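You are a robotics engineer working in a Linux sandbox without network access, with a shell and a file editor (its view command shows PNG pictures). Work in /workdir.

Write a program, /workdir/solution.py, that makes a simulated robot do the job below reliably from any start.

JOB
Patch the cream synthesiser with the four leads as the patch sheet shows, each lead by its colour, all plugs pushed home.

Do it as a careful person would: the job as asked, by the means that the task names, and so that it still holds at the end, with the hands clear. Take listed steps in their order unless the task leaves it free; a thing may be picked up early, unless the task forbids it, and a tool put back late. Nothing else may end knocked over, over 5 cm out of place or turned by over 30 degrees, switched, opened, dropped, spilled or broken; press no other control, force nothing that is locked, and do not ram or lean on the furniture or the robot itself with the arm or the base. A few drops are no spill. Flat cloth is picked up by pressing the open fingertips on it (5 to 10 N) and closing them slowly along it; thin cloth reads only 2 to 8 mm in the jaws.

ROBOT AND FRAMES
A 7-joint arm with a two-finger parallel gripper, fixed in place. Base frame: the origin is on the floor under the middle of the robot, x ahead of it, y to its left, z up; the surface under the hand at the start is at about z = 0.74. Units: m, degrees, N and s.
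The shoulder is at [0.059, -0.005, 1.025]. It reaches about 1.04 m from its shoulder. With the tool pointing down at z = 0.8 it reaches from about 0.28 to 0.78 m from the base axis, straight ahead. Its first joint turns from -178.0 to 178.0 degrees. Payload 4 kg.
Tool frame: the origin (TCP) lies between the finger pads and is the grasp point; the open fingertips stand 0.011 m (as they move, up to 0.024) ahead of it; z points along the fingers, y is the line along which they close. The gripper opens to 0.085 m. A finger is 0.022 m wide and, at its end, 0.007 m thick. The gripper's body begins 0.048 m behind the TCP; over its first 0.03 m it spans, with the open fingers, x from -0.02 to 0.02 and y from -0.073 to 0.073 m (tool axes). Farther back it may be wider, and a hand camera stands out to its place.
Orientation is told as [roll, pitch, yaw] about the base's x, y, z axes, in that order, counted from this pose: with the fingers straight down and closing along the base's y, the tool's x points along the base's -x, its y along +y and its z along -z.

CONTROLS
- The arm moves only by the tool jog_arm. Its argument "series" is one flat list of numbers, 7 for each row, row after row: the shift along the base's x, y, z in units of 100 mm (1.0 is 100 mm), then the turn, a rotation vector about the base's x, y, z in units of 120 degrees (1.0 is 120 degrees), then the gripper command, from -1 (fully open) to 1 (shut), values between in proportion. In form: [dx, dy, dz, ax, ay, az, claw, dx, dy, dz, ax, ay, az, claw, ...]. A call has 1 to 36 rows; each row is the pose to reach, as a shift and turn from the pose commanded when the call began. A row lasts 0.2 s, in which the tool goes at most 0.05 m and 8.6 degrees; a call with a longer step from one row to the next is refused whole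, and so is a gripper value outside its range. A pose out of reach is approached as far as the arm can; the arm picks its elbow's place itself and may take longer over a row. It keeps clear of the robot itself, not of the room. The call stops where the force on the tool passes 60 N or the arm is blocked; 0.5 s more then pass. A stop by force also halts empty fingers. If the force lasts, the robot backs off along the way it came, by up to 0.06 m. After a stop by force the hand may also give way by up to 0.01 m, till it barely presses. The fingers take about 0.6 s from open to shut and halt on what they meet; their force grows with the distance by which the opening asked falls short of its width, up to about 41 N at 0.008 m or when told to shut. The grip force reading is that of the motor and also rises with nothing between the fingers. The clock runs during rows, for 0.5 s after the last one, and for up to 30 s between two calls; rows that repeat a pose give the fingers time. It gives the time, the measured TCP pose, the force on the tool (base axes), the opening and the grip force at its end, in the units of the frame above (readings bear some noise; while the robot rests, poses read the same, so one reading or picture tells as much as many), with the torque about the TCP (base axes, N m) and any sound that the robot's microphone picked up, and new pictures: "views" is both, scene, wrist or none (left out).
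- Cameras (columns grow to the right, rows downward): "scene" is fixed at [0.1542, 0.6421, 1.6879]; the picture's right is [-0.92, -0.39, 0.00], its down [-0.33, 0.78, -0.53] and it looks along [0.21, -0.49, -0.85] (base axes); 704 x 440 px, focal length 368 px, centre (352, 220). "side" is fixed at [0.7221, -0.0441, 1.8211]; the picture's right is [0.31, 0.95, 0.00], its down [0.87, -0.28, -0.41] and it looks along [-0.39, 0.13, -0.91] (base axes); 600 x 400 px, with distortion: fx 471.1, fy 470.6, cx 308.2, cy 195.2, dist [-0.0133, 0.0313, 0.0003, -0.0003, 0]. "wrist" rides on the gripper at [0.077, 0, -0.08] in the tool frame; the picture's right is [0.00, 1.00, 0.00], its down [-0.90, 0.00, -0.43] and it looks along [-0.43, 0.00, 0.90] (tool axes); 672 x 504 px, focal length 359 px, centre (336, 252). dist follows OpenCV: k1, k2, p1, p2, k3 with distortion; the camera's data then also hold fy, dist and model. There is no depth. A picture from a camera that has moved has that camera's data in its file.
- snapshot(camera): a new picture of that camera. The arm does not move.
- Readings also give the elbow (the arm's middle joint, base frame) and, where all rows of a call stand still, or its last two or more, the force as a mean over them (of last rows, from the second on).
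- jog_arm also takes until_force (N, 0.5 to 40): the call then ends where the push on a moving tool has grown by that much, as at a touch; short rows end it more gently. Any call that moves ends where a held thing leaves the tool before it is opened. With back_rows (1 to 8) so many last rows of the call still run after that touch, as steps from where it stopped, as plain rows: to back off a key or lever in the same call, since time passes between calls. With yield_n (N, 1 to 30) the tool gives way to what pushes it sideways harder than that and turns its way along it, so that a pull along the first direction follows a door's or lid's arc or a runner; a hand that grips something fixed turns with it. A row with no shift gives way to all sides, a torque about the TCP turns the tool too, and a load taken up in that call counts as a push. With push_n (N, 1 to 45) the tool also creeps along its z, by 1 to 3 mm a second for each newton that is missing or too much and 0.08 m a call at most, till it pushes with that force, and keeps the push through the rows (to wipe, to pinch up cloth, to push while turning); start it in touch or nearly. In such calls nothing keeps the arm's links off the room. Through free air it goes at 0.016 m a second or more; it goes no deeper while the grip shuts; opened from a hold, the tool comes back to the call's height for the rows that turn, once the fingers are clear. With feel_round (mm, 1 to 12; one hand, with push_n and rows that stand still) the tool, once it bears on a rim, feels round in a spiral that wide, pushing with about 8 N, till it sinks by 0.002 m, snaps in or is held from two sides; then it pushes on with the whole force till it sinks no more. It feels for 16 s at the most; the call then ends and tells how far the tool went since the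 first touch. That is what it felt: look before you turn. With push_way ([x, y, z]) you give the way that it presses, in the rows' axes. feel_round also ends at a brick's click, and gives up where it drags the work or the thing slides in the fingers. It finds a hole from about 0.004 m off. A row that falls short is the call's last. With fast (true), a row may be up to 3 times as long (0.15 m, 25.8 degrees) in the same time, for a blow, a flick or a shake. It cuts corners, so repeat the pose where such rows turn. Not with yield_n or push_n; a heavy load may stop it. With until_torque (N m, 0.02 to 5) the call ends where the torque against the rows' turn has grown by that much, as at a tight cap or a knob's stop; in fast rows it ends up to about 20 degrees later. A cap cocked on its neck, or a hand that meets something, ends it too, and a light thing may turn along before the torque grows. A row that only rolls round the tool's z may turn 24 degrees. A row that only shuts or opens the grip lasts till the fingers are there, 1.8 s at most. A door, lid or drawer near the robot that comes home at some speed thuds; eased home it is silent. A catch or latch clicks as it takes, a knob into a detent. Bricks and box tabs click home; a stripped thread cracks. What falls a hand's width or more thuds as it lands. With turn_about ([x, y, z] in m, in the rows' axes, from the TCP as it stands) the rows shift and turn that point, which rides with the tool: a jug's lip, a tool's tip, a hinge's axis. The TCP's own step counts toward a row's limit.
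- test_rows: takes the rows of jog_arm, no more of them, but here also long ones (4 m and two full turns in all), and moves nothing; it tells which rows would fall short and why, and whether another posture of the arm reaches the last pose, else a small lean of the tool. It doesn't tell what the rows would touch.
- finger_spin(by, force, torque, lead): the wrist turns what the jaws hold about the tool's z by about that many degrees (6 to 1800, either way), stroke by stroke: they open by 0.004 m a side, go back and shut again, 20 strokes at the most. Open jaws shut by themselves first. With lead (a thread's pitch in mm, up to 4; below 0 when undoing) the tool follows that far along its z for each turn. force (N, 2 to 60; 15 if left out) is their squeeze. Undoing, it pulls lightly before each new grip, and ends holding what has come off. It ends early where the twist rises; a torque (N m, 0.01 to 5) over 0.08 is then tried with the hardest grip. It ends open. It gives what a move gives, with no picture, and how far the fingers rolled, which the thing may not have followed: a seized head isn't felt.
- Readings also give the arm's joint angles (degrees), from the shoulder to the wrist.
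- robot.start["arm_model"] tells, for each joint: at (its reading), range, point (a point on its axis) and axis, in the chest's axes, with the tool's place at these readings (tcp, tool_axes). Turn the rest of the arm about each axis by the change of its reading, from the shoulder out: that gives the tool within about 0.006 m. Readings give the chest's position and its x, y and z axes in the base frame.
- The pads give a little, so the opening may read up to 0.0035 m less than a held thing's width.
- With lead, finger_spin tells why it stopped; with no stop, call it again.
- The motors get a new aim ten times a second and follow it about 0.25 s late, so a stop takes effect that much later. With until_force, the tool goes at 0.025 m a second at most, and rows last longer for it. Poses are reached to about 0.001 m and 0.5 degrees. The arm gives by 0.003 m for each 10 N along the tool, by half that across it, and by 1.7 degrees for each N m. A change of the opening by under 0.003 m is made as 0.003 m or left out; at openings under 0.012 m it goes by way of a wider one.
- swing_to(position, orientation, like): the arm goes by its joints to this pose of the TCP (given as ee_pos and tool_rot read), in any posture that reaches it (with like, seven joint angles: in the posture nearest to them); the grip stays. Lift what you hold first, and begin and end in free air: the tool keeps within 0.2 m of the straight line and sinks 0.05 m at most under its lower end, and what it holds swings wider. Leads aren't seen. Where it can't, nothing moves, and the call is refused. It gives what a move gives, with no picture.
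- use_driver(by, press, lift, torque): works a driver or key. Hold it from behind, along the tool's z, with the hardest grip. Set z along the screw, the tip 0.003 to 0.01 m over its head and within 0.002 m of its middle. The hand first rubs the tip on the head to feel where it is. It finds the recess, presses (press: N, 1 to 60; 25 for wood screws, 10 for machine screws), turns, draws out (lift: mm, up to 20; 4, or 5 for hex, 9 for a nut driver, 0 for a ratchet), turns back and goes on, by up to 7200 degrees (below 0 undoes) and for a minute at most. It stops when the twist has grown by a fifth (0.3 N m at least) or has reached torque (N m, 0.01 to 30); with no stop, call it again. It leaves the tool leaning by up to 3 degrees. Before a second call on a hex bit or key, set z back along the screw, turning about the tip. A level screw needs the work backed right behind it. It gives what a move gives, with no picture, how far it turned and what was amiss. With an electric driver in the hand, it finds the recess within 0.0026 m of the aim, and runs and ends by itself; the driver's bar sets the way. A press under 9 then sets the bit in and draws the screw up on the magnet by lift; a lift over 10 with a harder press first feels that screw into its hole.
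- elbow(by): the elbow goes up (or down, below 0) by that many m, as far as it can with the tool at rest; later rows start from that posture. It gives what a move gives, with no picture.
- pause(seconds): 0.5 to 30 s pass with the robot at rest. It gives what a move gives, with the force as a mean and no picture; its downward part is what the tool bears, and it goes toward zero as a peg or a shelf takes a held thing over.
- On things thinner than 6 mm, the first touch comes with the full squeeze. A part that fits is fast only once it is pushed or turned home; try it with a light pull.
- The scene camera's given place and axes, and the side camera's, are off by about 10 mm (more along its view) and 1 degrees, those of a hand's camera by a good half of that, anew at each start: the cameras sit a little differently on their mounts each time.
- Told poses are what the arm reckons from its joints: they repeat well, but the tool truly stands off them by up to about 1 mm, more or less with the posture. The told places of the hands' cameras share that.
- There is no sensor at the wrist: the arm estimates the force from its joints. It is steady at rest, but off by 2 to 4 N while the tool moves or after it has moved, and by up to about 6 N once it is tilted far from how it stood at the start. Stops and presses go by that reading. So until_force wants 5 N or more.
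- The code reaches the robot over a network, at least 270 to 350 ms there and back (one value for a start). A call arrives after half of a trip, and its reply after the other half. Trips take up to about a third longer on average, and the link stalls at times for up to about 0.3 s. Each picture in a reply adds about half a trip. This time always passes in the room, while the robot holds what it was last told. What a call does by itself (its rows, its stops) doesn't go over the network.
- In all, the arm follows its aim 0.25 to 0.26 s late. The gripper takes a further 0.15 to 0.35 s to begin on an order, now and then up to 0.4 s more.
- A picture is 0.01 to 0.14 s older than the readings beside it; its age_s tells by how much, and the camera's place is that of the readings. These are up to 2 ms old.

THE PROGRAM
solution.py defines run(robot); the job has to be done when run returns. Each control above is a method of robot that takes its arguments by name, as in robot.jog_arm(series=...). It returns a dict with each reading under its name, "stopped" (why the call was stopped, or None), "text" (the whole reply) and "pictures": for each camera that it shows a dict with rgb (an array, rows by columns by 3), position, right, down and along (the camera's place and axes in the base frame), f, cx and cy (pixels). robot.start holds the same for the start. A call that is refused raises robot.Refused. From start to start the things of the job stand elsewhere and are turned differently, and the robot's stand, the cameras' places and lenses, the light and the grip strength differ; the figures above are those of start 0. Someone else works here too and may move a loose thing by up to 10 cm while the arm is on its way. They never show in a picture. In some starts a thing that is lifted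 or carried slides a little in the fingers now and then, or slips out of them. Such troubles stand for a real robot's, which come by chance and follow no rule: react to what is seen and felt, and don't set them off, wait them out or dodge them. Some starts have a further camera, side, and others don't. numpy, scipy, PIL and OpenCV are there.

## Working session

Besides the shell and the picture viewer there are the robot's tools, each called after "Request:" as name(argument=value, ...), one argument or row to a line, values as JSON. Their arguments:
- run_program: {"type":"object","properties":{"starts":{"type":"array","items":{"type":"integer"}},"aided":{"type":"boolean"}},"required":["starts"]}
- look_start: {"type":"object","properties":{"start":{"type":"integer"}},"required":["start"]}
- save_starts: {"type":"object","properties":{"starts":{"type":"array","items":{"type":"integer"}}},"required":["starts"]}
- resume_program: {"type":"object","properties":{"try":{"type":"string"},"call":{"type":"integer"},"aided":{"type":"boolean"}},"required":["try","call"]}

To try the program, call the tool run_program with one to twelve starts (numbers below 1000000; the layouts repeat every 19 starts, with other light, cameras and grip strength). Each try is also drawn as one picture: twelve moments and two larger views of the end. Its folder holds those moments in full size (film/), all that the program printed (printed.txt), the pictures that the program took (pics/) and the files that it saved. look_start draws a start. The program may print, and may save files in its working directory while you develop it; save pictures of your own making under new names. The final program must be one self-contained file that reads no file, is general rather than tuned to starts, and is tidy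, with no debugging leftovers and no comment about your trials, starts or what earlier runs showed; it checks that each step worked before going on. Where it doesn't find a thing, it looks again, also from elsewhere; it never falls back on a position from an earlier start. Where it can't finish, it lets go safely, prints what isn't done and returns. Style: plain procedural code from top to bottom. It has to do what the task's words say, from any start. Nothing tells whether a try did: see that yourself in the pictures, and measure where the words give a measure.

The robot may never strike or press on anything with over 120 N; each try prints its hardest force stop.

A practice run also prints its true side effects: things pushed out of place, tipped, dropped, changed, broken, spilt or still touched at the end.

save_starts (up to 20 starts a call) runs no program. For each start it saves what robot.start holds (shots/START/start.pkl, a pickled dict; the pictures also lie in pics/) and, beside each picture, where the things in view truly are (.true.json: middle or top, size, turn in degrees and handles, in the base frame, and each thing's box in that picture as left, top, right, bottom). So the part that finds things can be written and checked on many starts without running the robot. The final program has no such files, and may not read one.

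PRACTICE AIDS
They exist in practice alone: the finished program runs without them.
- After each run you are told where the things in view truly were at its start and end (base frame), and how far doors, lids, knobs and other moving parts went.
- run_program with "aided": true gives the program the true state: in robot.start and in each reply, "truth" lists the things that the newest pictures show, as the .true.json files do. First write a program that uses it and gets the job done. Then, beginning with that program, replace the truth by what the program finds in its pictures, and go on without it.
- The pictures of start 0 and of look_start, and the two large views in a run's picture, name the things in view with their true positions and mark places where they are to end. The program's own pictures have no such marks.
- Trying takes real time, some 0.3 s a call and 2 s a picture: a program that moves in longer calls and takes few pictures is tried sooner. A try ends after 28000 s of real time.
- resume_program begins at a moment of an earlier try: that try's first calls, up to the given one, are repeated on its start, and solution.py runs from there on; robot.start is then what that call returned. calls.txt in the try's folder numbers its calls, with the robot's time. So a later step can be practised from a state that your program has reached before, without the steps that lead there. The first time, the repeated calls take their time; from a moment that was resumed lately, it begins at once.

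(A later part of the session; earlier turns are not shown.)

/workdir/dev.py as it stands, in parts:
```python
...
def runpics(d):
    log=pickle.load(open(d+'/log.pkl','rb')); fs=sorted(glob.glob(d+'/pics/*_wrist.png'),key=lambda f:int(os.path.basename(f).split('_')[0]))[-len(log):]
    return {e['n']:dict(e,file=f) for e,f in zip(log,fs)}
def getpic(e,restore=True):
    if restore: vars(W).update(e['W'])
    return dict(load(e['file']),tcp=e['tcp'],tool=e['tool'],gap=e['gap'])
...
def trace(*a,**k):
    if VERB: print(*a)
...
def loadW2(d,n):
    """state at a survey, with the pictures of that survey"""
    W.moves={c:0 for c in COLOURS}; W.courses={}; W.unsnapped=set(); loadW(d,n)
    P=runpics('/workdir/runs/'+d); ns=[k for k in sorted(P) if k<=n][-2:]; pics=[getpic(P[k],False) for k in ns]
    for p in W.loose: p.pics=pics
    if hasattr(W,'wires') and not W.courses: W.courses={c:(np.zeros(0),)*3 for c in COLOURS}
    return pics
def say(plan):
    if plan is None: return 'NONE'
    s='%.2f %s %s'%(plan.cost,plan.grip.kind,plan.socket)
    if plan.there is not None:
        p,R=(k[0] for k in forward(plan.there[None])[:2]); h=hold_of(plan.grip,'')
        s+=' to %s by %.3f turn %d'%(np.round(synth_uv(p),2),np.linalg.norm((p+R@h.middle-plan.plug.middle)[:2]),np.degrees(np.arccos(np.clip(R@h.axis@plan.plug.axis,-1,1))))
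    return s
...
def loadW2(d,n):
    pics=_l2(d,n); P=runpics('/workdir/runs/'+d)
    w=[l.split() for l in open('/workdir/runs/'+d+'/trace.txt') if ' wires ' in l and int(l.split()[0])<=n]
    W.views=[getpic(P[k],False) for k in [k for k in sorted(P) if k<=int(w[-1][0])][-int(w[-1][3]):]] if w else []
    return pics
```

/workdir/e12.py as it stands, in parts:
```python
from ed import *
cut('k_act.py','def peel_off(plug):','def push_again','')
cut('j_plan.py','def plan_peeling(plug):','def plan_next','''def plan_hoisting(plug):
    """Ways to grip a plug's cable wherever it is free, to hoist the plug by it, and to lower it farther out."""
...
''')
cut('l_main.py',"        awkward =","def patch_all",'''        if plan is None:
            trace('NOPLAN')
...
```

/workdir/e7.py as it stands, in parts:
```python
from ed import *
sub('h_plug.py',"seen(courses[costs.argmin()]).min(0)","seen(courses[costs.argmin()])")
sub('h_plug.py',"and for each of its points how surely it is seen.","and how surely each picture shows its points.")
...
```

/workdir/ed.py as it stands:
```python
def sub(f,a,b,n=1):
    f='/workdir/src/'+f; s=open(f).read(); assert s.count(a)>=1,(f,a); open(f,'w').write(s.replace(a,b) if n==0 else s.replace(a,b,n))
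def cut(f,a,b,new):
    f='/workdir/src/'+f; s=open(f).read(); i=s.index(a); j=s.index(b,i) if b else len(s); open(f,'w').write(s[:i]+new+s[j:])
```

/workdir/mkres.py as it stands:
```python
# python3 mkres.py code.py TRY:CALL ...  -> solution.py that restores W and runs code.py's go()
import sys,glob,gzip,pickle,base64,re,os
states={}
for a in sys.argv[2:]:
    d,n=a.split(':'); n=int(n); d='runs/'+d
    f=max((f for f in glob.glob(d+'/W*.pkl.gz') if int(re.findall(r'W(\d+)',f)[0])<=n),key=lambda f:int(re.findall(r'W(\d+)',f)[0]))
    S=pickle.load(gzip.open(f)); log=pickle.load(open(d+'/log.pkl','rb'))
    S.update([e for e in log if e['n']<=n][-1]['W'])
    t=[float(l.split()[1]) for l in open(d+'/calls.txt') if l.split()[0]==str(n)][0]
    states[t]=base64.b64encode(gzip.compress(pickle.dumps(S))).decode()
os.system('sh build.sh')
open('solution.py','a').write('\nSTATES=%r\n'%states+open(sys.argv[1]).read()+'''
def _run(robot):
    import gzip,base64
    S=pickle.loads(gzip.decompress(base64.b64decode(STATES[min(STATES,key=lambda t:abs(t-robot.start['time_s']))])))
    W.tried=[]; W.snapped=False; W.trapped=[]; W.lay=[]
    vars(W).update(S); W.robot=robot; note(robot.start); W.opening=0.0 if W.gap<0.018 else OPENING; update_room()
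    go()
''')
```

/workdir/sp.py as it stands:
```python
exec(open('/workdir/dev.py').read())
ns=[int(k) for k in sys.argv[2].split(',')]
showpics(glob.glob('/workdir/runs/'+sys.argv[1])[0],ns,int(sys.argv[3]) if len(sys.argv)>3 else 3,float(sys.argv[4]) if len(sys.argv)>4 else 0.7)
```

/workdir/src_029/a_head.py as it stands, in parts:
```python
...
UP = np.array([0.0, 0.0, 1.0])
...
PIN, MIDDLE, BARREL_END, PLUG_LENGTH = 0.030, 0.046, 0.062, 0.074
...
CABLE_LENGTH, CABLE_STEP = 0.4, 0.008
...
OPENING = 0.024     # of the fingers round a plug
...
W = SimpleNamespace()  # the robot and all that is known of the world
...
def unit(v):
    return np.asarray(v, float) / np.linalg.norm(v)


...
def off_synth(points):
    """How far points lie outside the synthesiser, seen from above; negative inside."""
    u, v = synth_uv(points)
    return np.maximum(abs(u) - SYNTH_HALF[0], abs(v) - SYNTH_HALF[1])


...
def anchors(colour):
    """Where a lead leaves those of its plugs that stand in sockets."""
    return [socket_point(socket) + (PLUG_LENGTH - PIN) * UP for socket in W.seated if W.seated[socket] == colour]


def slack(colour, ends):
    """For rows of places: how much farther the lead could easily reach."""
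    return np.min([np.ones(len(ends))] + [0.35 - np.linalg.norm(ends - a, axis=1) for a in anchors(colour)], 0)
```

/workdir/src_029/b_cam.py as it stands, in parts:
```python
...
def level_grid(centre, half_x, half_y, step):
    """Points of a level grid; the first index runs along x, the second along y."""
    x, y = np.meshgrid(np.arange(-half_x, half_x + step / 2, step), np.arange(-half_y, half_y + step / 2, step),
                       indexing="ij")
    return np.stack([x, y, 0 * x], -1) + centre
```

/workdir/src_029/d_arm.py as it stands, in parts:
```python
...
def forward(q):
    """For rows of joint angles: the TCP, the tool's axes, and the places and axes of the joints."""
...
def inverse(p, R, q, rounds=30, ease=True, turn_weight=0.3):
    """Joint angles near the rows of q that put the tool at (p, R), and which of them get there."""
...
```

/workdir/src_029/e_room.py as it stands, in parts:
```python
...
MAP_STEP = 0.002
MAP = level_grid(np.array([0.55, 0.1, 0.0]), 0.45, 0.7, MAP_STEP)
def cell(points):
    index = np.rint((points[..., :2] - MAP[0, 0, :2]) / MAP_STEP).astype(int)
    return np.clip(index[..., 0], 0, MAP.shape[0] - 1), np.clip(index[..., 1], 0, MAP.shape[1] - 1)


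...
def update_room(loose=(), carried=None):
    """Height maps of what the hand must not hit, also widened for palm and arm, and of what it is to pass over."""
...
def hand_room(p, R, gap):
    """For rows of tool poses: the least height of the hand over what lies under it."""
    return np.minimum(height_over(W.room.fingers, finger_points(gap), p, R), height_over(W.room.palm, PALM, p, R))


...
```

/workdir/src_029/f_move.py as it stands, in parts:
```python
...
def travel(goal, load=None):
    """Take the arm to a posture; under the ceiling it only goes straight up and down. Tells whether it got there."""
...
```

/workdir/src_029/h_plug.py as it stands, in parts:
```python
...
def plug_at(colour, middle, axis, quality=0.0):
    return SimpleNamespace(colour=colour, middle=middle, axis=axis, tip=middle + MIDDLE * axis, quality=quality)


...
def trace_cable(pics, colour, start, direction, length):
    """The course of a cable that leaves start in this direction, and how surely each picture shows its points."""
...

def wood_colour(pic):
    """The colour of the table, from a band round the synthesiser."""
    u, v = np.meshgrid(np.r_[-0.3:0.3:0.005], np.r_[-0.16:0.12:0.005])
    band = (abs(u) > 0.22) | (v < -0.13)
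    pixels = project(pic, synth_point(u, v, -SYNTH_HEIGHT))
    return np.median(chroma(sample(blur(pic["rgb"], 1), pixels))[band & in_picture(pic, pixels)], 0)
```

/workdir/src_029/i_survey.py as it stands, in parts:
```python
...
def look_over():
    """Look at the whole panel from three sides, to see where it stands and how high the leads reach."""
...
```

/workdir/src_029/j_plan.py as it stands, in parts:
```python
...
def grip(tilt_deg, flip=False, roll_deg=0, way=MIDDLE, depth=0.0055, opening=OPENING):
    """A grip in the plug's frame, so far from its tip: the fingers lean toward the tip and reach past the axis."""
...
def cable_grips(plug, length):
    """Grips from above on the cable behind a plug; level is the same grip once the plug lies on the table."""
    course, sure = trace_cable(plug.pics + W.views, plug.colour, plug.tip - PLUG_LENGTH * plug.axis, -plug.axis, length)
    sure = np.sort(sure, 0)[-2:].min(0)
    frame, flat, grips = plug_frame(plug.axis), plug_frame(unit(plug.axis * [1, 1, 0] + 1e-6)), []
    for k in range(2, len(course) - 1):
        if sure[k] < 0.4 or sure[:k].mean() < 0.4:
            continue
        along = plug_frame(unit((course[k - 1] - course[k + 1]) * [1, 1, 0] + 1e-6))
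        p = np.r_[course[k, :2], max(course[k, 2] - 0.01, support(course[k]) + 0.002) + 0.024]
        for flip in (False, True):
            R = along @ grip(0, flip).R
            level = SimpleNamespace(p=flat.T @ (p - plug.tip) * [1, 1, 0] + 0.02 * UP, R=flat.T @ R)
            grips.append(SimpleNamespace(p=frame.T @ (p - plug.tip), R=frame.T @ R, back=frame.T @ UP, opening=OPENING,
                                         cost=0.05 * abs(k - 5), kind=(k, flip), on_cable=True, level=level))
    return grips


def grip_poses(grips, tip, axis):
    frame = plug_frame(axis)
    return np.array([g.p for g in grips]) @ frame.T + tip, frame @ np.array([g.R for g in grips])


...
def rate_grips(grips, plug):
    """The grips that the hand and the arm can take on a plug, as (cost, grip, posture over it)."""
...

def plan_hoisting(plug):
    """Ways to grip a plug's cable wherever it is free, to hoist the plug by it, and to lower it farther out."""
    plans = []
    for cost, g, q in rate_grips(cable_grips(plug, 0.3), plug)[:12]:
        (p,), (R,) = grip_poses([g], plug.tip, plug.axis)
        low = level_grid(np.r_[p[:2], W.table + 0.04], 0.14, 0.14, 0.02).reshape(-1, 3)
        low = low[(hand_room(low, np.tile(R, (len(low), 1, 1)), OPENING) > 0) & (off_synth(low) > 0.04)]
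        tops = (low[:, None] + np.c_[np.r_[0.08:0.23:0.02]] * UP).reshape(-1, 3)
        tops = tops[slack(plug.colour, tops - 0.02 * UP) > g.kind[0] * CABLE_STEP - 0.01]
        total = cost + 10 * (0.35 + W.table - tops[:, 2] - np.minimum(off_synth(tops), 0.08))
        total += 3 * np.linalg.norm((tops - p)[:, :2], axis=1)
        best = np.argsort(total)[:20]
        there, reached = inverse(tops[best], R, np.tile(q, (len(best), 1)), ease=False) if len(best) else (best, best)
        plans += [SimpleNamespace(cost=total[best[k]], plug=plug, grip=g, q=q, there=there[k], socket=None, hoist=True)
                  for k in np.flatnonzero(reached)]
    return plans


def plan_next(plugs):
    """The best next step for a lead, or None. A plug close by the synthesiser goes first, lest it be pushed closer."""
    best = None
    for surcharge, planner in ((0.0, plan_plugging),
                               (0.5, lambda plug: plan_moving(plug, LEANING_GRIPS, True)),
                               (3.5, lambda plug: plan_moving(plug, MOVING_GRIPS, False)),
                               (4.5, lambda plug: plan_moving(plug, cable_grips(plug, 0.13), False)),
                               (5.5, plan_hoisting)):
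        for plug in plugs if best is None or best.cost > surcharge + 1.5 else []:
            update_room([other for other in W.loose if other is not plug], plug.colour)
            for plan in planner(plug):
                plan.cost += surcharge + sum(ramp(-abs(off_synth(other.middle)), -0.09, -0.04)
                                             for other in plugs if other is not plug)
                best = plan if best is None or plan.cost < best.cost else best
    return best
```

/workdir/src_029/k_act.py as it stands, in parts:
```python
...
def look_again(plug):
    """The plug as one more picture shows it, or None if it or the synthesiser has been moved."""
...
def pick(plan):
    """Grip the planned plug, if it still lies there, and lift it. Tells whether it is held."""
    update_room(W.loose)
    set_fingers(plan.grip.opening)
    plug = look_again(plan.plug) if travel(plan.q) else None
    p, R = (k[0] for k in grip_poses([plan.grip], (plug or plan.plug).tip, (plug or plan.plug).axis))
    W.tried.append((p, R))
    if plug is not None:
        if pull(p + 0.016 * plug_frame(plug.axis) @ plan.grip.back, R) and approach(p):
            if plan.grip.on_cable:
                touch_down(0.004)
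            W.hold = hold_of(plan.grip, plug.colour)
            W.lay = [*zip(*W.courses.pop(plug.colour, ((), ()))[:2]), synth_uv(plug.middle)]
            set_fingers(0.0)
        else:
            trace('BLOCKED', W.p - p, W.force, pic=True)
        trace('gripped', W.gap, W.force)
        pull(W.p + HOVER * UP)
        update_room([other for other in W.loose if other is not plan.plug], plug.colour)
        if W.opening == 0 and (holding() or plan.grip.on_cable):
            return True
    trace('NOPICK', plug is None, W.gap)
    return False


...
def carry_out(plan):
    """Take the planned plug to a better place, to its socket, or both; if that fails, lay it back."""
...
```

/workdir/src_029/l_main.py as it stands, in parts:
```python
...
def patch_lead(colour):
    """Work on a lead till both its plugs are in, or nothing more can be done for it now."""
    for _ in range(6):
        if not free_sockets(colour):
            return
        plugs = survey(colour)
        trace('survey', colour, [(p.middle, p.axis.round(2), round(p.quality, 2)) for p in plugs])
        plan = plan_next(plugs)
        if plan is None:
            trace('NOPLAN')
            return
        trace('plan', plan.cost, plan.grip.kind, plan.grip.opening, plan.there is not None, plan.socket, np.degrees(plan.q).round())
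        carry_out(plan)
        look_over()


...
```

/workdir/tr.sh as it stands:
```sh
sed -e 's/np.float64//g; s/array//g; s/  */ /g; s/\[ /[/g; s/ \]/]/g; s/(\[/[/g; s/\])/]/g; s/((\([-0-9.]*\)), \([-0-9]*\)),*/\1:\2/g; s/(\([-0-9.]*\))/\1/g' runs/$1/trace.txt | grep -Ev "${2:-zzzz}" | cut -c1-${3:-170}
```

View /workdir/v/a.png

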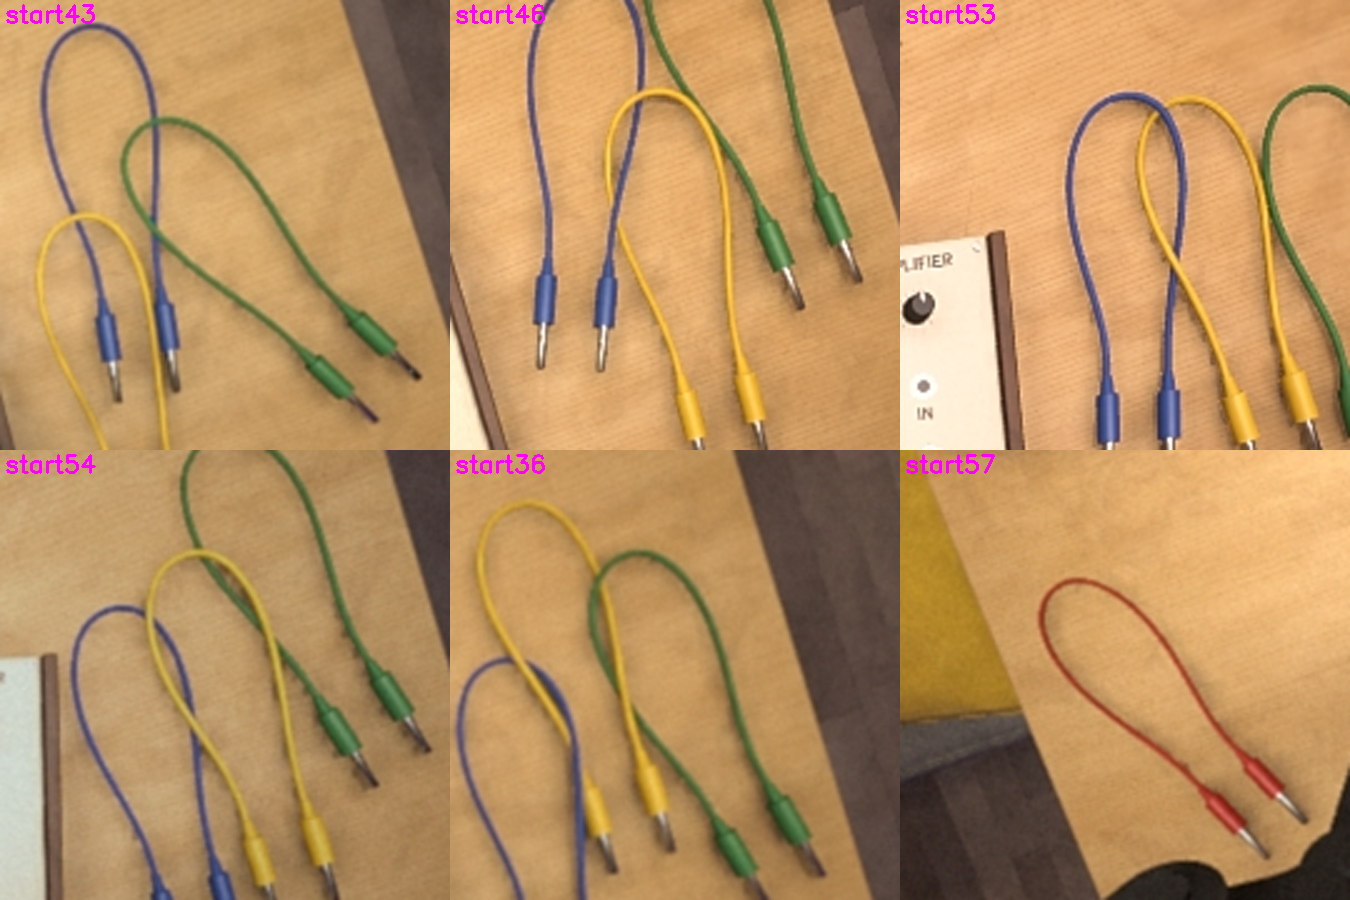

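```bash
cd /workdir; cat ed.py build.sh; cat > e1.py <<'E'
from ed import *
sub('h_plug.py','''def wood_colour(pic):''','''def follow_cable(pics, plug, length):
    """The course of the cable behind a plug, and which of its points can be trusted."""
    course, sure = trace_cable(pics, plug.colour, plug.tip - PLUG_LENGTH * plug.axis, -plug.axis, length)
    sure = np.sort(sure, 0)[-2:].min(0)
    return course, (sure > 0.4) & (np.cumsum(sure) > 0.4 * np.arange(1, len(sure) + 1))


def wood_colour(pic):''')
sub('j_plan.py','''    course, sure = trace_cable(plug.pics + W.views, plug.colour, plug.tip - PLUG_LENGTH * plug.axis, -plug.axis, length)
    sure = np.sort(sure, 0)[-2:].min(0)
''','''    course, trusted = follow_cable(plug.pics + W.views, plug, length)
''')
sub('j_plan.py','''    for k in range(2, len(course) - 1):
        if sure[k] < 0.4 or sure[:k].mean() < 0.4:
            continue
''','''    for k in 2 + np.flatnonzero(trusted[2:-1]):
''')
cut('j_plan.py','def plan_hoisting(plug):','def plan_next(plugs):','''def plan_hoisting(plug, unseen=0.0):
    """Ways to grip a plug's cable wherever it is free, to hoist the plug by it, and to lower it on the open table.

    The plug may stand in for one that lies an unseen length of cable farther on.
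    """
    plans, room = [], np.minimum(MAP_STEP * ndimage.distance_transform_edt(W.bare), np.minimum(off_synth(MAP), 0.08))
    for cost, g, q in rate_grips(cable_grips(plug, 0.3), plug)[:12]:
        (p,), (R,) = grip_poses([g], plug.tip, plug.axis)
        low = level_grid(np.r_[p[:2], W.table + 0.04], 0.14 + unseen, 0.14 + unseen, 0.02).reshape(-1, 3)
        low = low[(hand_room(low, np.tile(R, (len(low), 1, 1)), OPENING) > 0) & (off_synth(low) > 0.04)]
        tops = (low[:, None] + np.c_[np.r_[0.08:0.23:0.02]] * UP).reshape(-1, 3)
        tops = tops[slack(plug.colour, tops - 0.02 * UP) > g.kind[0] * CABLE_STEP + unseen - 0.01]
        landing = tops + 0.6 * (plug.middle + unseen * plug.axis - p)
        total = cost + 10 * (0.4 + W.table - tops[:, 2] - room[cell(tops)] - room[cell(landing)])
        total += 3 * np.linalg.norm((tops - p)[:, :2], axis=1)
        best = np.argsort(total)[:20]
        there, reached = inverse(tops[best], R, np.tile(q, (len(best), 1)), ease=False) if len(best) else (best, best)
        plans += [SimpleNamespace(cost=total[best[k]], plug=plug, grip=g, q=q, there=there[k], socket=None, hoist=True)
                  for k in np.flatnonzero(reached)]
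    return plans


def plan_fishing(colour):
    """The best way to hoist a half-patched lead whose plug is out of sight, as over the table's edge; or None."""
    pics, seated = [], plug_at(colour, anchors(colour)[0] - (PLUG_LENGTH - MIDDLE) * UP, -UP)
    for _ in range(2):
        course, trusted = follow_cable(pics + W.views, seated, CABLE_LENGTH)
        last = np.flatnonzero(trusted & ((W.bare[cell(course)] > 0) | (off_synth(course) < 0.02))).max(initial=0)
        if last < 10:
            return None
        pics = pics or close_views(course[last])
    axis = unit(course[last] - course[last - 2])
    stand_in = plug_at(colour, course[last] + (PLUG_LENGTH - MIDDLE) * axis, axis)
    stand_in.pics = pics
    update_room(W.loose, colour)
    trace('fishing', last, course[last], axis)
    return min(plan_hoisting(stand_in, CABLE_LENGTH - last * CABLE_STEP), key=lambda plan: plan.cost, default=None)


''')
sub('k_act.py','''    plug = look_again(plan.plug) if travel(plan.q) else None
''','''    plug = None if not travel(plan.q) else look_again(plan.plug) if plan.plug.quality else plan.plug
''')
sub('l_main.py','''        plan = plan_next(plugs)
''','''        plan = plan_next(plugs) or anchors(colour) and plan_fishing(colour)
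''')
sub('l_main.py','''        if plan is None:
            trace('NOPLAN')''','''        if not plan:
            trace('NOPLAN')''')
E
python3 e1.py; grep -n "def cut" -A8 ed.py | head -12; cat > t42.py <<'E'
exec(open('dev.py').read())
VERB=True
d='029_start46'
loadW2(d,290); W.loose=[]
P=runpics('runs/'+d)
def close_views(place): print('close',place); return [getpic(P[k],False) for k in (196,198)]
t=time.time(); plan=plan_fishing('yellow'); print(time.time()-t,say(plan)); 
p,R=grip_poses([plan.grip],plan.plug.tip,plan.plug.axis); print(p,forward(plan.there[None])[0],anchors('yellow'))
E
python3 t42.py
```

```text
def sub(f,a,b,n=1):
    f='/workdir/src/'+f; s=open(f).read(); assert s.count(a)>=1,(f,a); open(f,'w').write(s.replace(a,b) if n==0 else s.replace(a,b,n))
def cut(f,a,b,new):
    f='/workdir/src/'+f; s=open(f).read(); i=s.index(a); j=s.index(b,i) if b else len(s); open(f,'w').write(s[:i]+new+s[j:])
cd /workdir && cat src/[a-z]_*.py > solution.py && python3 -c "import ast;ast.parse(open('solution.py').read())" && wc -l solution.py
3:def cut(f,a,b,new):
4-    f='/workdir/src/'+f; s=open(f).read(); i=s.index(a); j=s.index(b,i) if b else len(s); open(f,'w').write(s[:i]+new+s[j:])
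close [0.3232 0.0805 0.7569]
fishing 40 [0.3151 0.0751 0.7482] [-0.5907 -0.4065 -0.697 ]
2.699620246887207 0.92 (np.int64(8), True) None to [ 0.27 -0.05] by 0.156 turn 0
[[0.3638 0.0889 0.799 ]] [[ 0.4638 -0.0311  1.0004]] [array([0.4543, 0.1079, 0.8424])]
```

```bash
cd /workdir; sed -i 's/10 \* (0.4 + W.table - tops/10 * (0.43 + W.table - tops/' src/j_plan.py; cat > c1.py <<'E'
def go():
    W.views=[]; W.loose=[]; look_over()
    plan=plan_fishing('yellow'); trace('plan',plan.cost,plan.grip.kind)
    carry_out(plan); look_over()
    patch_lead('yellow')
    trace('end',W.seated)
E
python3 mkres.py c1.py 029_start46:290 029_start46:582
```

```text
2011 solution.py
```

Request:
resume_program(
  try="029_start46",
  call=582,
  aided=true,
)

```text
start 46: the program ran to its end; ended at 1468 s after 74 calls; force stops 0; side effects: none; picture: runs/030_start46/film.png
truly, at the start (base frame, m): red patch lead middle [0.619, 0.661, 0.744]; red patch plug middle [0.518, 0.574, 0.747], turned 128.0 degrees; red patch plug middle [0.496, 0.608, 0.747], turned -63.0 degrees; blue patch lead middle [0.629, -0.078, 0.744]; blue patch plug middle [0.499, -0.046, 0.747], turned -121.0 degrees; blue patch plug middle [0.515, -0.009, 0.747], turned -120.0 degrees; yellow patch lead middle [0.539, -0.11, 0.745]; yellow patch plug middle [0.406, -0.118, 0.747], turned 87.0 degrees; yellow patch plug middle [0.409, -0.078, 0.747], turned 88.0 degrees; green patch lead middle [0.628, -0.176, 0.744]; green patch plug middle [0.498, -0.205, 0.747], turned 103.0 degrees; green patch plug middle [0.495, -0.166, 0.747], turned 99.0 degrees; patch synthesiser amplifier knob middle [0.587, 0.1, 0.807], turned to 135.0 degrees (shut 0.0, open 270.0); patch synthesiser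 modulator knob middle [0.591, 0.185, 0.807], turned to 135.0 degrees (shut 0.0, open 270.0); patch synthesiser middle [0.53, 0.231, 0.77], turned -93.0 degrees; patch synthesiser filter knob middle [0.596, 0.27, 0.807], turned to 135.0 degrees (shut 0.0, open 270.0)
truly, at the end (base frame, m): red patch lead middle [0.543, 0.322, 0.826]; red patch plug middle [0.55, 0.272, 0.805], turned 63.0 degrees; red patch plug middle [0.555, 0.357, 0.805], turned -63.0 degrees; blue patch lead middle [0.481, 0.156, 0.857]; blue patch plug middle [0.506, 0.275, 0.805], turned 25.0 degrees; blue patch plug middle [0.541, 0.103, 0.805], turned -95.0 degrees; yellow patch lead middle [0.504, 0.151, 0.851]; yellow patch plug middle [0.453, 0.107, 0.805], turned 46.0 degrees; yellow patch plug middle [0.545, 0.188, 0.805], turned -118.0 degrees; green patch lead middle [0.419, 0.223, 0.844]; green patch plug middle [0.462, 0.277, 0.805], turned -47.0 degrees; green patch plug middle [0.501, 0.19, 0.805], turned 133.0 degrees; patch synthesiser oscillator knob middle [0.601, 0.355, 0.807], turned to 135.0 degrees (shut 0.0, open 270.0); patch synthesiser filter knob middle [0.596, 0.27, 0.807], turned to 135.0 degrees (shut 0.0, open 270.0); patch synthesiser middle [0.53, 0.231, 0.77], turned -93.0 degrees; patch synthesiser modulator knob middle [0.591, 0.185, 0.807], turned to 135.0 degrees (shut 0.0, open 270.0)
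truly, parts that move: patch synthesiser amplifier knob turns from 0 (shut) to 270 (open) degrees: 135 at the start, 135 to 135 on the way, 135 at the end; patch synthesiser modulator knob turns from 0 (shut) to 270 (open) degrees: 135 at the start, 135 to 135 on the way, 135 at the end; patch synthesiser filter knob turns from 0 (shut) to 270 (open) degrees: 135 at the start, 135 to 135 on the way, 135 at the end; patch synthesiser oscillator knob turns from 0 (shut) to 270 (open) degrees: 135 at the start, 135 to 135 on the way, 135 at the end
```

```bash
cd /workdir; sh build.sh; sh tr.sh 030_start46 'hold|holes|offset|again|aim|entered|lifted|TEXT None : snap|stops so far|swept|slid|inspect' 200; sh tr.sh 029_start43 'hold|holes|offset|again|aim|entered|gripped|lifted|carried True|TEXT None : snap|known|stops so far|swept|wires|leant|slid|inspect|corner' 150 | head -90
```

```text
2011 solution.py
6 1296 wires 3 {'blue': 0.071, 'yellow': 0.077, 'red': 0.074, 'green': 0.075}
10 1309 fishing 41 [0.32 0.0807 0.7538] [-0.6965 -0.131 -0.7055]
10 1309 plan 1.1049 (np.int649, True)
17 1328 gripped 0.0026 [-0.5 0.8 -1.8]
19 1340 carried True 0.0026
31 1372 wires 3 {'blue': 0.08, 'red': 0.07, 'green': 0.073, 'yellow': 0.075}
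42 1395 survey yellow [([0.425 , -0.1312, 0.7502], [-0.24, -0.96, -0.14], 0.84)]
42 1395 plan 1.0434 (55, False, 0, 0.046) 0.024 False (2, 0) [25. 46. 16. 109. 37. 55. -145.]
49 1414 gripped 0.0139 [1.4 1.4 -0.9]
53 1423 corner 0.0632 [0.185 -0.105] 18 True [0.23 -0.16 0.25] [2.1 1.1 -1.9]
64 1444 pushed True [9.2:7 6.6:7 3.2:7] [0.0001 -0.0011 -0.0288] [-1.5 -3.6 13.2]
74 1467 wires 3 {'blue': 0.087, 'red': 0.071, 'green': 0.073, 'yellow': 0.089}
74 1467 end {(3, 0): 'blue', (1, 1): 'blue', (3, 2): 'yellow', (0, 0): 'red', (1, 0): 'red', (2, 1): 'green', (1, 2): 'green', (2, 0): 'yellow'}
74 1467 swingforce [2.2 2.4 2.7 2.7 3.]
37 85 survey yellow [([0.3021, -0.0345, 0.7472], [-0.98, 0.18, -0.01], 0.81), ([0.3092, 0.0052, 0.748], [-0.98, 0.19, -0.04], 0.79)]
37 85 plan 1.9666 (55, False, 0, 0.046) 0.024 False (3, 2) [13. 60. 38. 93. -20. 92. -155.]
62 146 pushed True [7.5:8 4.5:9 2.2:9] [0.0001 0.0002 -0.0288] [1.3 -3. 15.9]
79 182 survey yellow [([0.3015, 0.0304, 0.7481], [-0.92, -0.38, -0.04], 0.81)]
79 182 plan 6.4136 (15, False, -10, 0.036) 0.024 True None [5. 25. 7. 128. -9. 44. -147.]
113 271 survey yellow [([0.3407, -0.054 , 0.7474], [-0.58, -0.82, -0.02], 0.82)]
113 271 plan 2.0828 (30, False, 0, 0.046) 0.024 True (2, 0) [22. 34. 15. 118. 16. 50. -147.]
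154 361 pushed True [13.1:18 12.0:23 7.2:20 4.2:18 1.1:19] [0.0001 0.0002 -0.03] [-3.6 -4.1 22.6]
171 401 survey blue [([0.4285, -0.0722, 0.7477], [-0.99, 0.12, -0.05], 0.73), ([0.4568, 0.0217, 0.7473], [-0.86, 0.51, -0.02], 0.71)]
171 401 plan 2.0209 (55, False, 0, 0.046) 0.024 False (3, 0) [-20. 69. -23. 59. -2. 103. 151.]
196 473 pushed True [12.6:16 11.5:20 7.8:18 5.1:19 3.2:21 0.3:21] [0.0003 -0.0017 -0.0308] [-5.6 -3.7 27.8]
213 512 survey blue [([0.4133, -0.0729, 0.7473], [-0.77, -0.64, -0.02], 0.75)]
213 512 plan 1.765 (50, False, 0, 0.046) 0.024 False (1, 1) [20. 56. 19. 84. 12. 83. -149.]
238 571 pushed True [11.8:12 6.0:8 3.5:8 1.5:10] [0. 0.0002 -0.0295] [1. -2.3 18.1]
253 606 survey red [([0.3271, 0.5332, 0.7478], [-0.94, -0.34, -0.02], 0.85), ([0.3133, 0.5709, 0.7476], [-0.94, -0.34, -0.02], 0.83)]
253 606 plan 2.8307 (15, False, 0, 0.046) 0.024 True (0, 0) [60. 64. -2. 40. -7. 86. 140.]
291 693 pushed True [12.1:15 11.7:19 11.3:22 3.0:14 0.9:16] [0.0004 0.0004 -0.0301] [-4.9 -3.2 24.4]
307 733 survey red [([0.3322, 0.4673, 0.7475], [-0.9 , 0.43, -0.03], 0.79)]
307 733 plan 2.8802 (-15, False, 0, 0.046) 0.024 True (1, 0) [67. 45. -5. 84. 25. 56. 69.]
338 818 GIVEUP 0.0135
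361 871 survey red [([0.4119, 0.5104, 0.7498], [-0.99, -0.03, -0.14], 0.86)]
361 871 plan 2.9132 (15, False, 0, 0.046) 0.024 True (1, 0) [50. 57. -7. 55. 1. 72. 128.]
389 937 GIVEUP 0.014
411 995 survey red [([0.4371, 0.5317, 0.7478], [-0.96, 0.29, -0.02], 0.87)]
411 995 plan 2.772 (15, False, 0, 0.046) 0.024 True (1, 0) [48. 64. -1. 41. -11. 81. 117.]
438 1062 GIVEUP 0.014
459 1117 survey red [([0.4213, 0.5618, 0.7472], [-0.93, 0.36, -0.01], 0.87)]
459 1117 plan 2.6373 (15, False, 0, 0.046) 0.024 True (1, 0) [50. 66. -1. 37. -13. 82. 111.]
486 1182 GIVEUP 0.014
507 1233 survey red [([0.4296, 0.5334, 0.7474], [-0.98, 0.2 , -0.01], 0.86)]
507 1233 plan 3.1017 (-15, False, 0, 0.046) 0.024 True (1, 0) [60. 54. -6. 63. 23. 60. 94.]
551 1331 pushed False [7.5:6 2.9:1 1.1:4 -1.0:7 -1.3:11 -1.4:22 -1.4:19 -1.3:28] [0.0038 0.002 -0.0323] [-1.7 -4.2 28.6]
556 1338 shifted 0.067 0.0
557 1338 TRAPPED
561 1348 shifted 0.046 0.0
562 1348 GIVEUP 0.0
577 1393 survey green [([0.3711, -0.1965, 0.7474], [-0.9 , -0.44, -0.01], 0.84), ([0.3532, -0.1604, 0.7473], [-0.89, -0.45, -0.02], 0.84)]
577 1393 plan 1.3509 (55, False, 0, 0.046) 0.024 False (2, 1) [2. 59. 18. 82. 17. 85. -148.]
598 1440 pushed True [8.8:9 5.5:9 2.8:9] [0.0003 0.0005 -0.0296] [0.9 -3.1 15.4]
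613 1477 survey green [([0.3581, -0.0415, 0.751], [-0.55, -0.82, -0.17], 0.79)]
613 1477 plan 1.9411 (46, False, 0, 0.046) 0.024 False (1, 2) [29. 40. 18. 111. 15. 59. -147.]
635 1536 pushed True [11.9:15 6.5:10 2.7:10] [0.0004 -0.0002 -0.0297] [-0.3 -3. 20.2]
660 1598 survey red [([0.4657, 0.2858, 0.8165], [-0.89, -0.32, -0.34], 0.82)]
660 1598 plan 3.0188 (40, False, 10, 0.046) 0.024 False (1, 0) [30. 52. -14. 59. 11. 93. 152.]
670 1626 GIVEUP 0.014
690 1681 survey red [([0.4643, 0.2887, 0.818], [-0.85, -0.37, -0.37], 0.81)]
690 1681 plan 4.235 (15, False, 25, 0.046) 0.024 True (1, 0) [53. 38. 4. 87. 24. 64. 133.]
701 1718 REFUSED swing_to it found no way there; nothing moved
701 1718 carried False 0.0135
722 1774 survey red [([0.5443, 0.4487, 0.7471], [-0.92, -0.39, -0.01], 0.79)]
722 1774 plan 6.0588 (3, True) 0.024 True None [42. 69. -2. 28. 2. 83. -54.]
753 1863 survey red [([0.483 , 0.4756, 0.7472], [-0.94, -0.34, -0.01], 0.86)]
753 1863 plan 3.8881 (0, False, 0, 0.046) 0.024 True (1, 0) [45. 56. -8. 58. 7. 66. 147.]
784 1947 GIVEUP 0.014
806 1998 survey red [([0.4562, 0.5192, 0.7472], [-1. , 0. , 0.01], 0.86)]
806 1998 plan 3.2831 (15, False, 0, 0.046) 0.024 True (1, 0) [47. 71. -2. 25. -10. 94. 133.]
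838 2073 GIVEUP 0.014
859 2127 survey red [([0.4395, 0.5095, 0.747], [-0.99, -0.11, -0.], 0.86)]
859 2127 plan 3.4056 (0, False, 0, 0.046) 0.024 True (1, 0) [50. 56. -7. 58. 7. 66. 129.]
888 2202 GIVEUP 0.014
921 2278 survey red [([0.4455, 0.5119, 0.7474], [-1. , -0.01, -0.], 0.86)]
921 2278 plan 5.496 (0, True, 0, 0.046) 0.024 True None [52. 56. -3. 56. 3. 67. -54.]
950 2358 survey red [([0.4364, 0.5253, 0.7474], [-1., -0., -0.], 0.86)]
950 2358 plan 5.8404 (-15, True, 0, 0.046) 0.024 True None [61. 51. -1. 69. 18. 53. -71.]
977 2431 survey red [([0.4358, 0.5182, 0.7473], [-0.99, -0.14, -0.], 0.86)]
977 2431 plan 6.9839 (3, True) 0.024 True None [51. 63. -3. 41. 2. 76. -46.]
1015 2532 survey red [([0.2651, 0.4069, 0.751], [-0.66, -0.71, 0.26], 0.84)]
1015 2532 plan 4.7908 (-15, False, 10, 0.046) 0.024 True (1, 0) [64. 38. -9. 98. 19. 50. 146.]
1050 2628 pushed True [11.4:10 6.8:7 3.2:7 1.1:8] [-0.0004 0.0003 -0.0299] [0.8 -3.9 19.3]
1072 2686 swingforce [3.6 3.6 3.8 3.9 4.1]
```

```bash
cd /workdir; sh tr.sh 029_start43 'zzzz' 170 | awk '$1>=307 && $1<=440 || $1>=530 && $1<=562' | grep -Ev "wires|TEXT None : snap|again|slid"; python3 sp.py 029_start43 330,335,337,338,386,388,545,548,557 3 0.7
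```

```text
307 733 survey red [([0.3322, 0.4673, 0.7475], [-0.9 , 0.43, -0.03], 0.79)]
307 733 plan 2.8802 (-15, False, 0, 0.046) 0.024 True (1, 0) [67. 45. -5. 84. 25. 56. 69.]
314 756 gripped 0.014 [-0.3 0. -0.3]
318 768 corner -0.005 [-0.185 0.105] 16 True [-0.23 0.15 0.19] [0.1 -1.7 1.2]
319 772 carried True 0.014
330 795 leant 0.0135 [1.1 -1.3 0.2] [0.0001 -0.0001 0.0003]
332 798 hold 0.8546 [0.0284 0.0013 0.0578] 47.0186
335 808 corner -0.005 [-0.185 0.105] 3 True [-0.2 0.11 0.16] [-0.2 -0.7 -2.4]
337 818 hold 0.7616 [0.046 0. 0.0257] 6.7838
337 818 holes 5 True
337 818 offset [-0.0008 0.0003 0.] 5
337 818 aim [0.0315 -0.0161 0.0664] 40.219
338 818 GIVEUP 0.0135
361 871 survey red [([0.4119, 0.5104, 0.7498], [-0.99, -0.03, -0.14], 0.86)]
361 871 plan 2.9132 (15, False, 0, 0.046) 0.024 True (1, 0) [50. 57. -7. 55. 1. 72. 128.]
368 897 gripped 0.0135 [0.6 -0.5 1.7]
373 911 carried True 0.0135
386 934 leant 0.014 [1.6 -0.8 1.7] [0. -0. 0.0016]
388 937 hold 0.7863 [0.0197 -0.0007 0.0553] 50.8152
389 937 GIVEUP 0.014
411 995 survey red [([0.4371, 0.5317, 0.7478], [-0.96, 0.29, -0.02], 0.87)]
411 995 plan 2.772 (15, False, 0, 0.046) 0.024 True (1, 0) [48. 64. -1. 41. -11. 81. 117.]
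418 1021 gripped 0.014 [1.2 1.5 1.5]
422 1033 carried True 0.014
435 1059 leant 0.014 [1.5 -0.9 0.3] [0.0004 0.0002 -0.0001]
437 1062 hold 0.7796 [0.0161 0.0015 0.044] 45.8119
438 1062 GIVEUP 0.014
532 1297 leant 0.014 [0.5 -1.4 0.8] [-0.0008 -0.0004 0.0001]
534 1300 hold 0.5527 [-0.0265 0.0015 0.054] 76.3341
539 1310 hold 0.4672 [-0.0258 0.0011 0.0539] 78.185
539 1310 holes 6 False
539 1310 offset [-0.0004 0.0003 0.] 6
539 1310 aim [0.0007 0.0001 0.0554] 0.2609
541 1314 hold 0.5893 [-0.035 -0.0009 0.0568] 85.8004
541 1314 holes 5 False
541 1314 offset [-0.0004 0.0005 0.] 5
541 1314 aim [-0.0008 -0.0004 0.0152] 0.2354
543 1319 entered [0.0001 -0.0007 -0.0141] [0.5 -0.3 0.6]
551 1331 pushed False [7.5:6 2.9:1 1.1:4 -1.0:7 -1.3:11 -1.4:22 -1.4:19 -1.3:28] [0.0038 0.002 -0.0323] [-1.7 -4.2 28.6]
556 1338 shifted 0.067 0.0
557 1338 TRAPPED
561 1348 shifted 0.046 0.0
562 1348 GIVEUP 0.0
```

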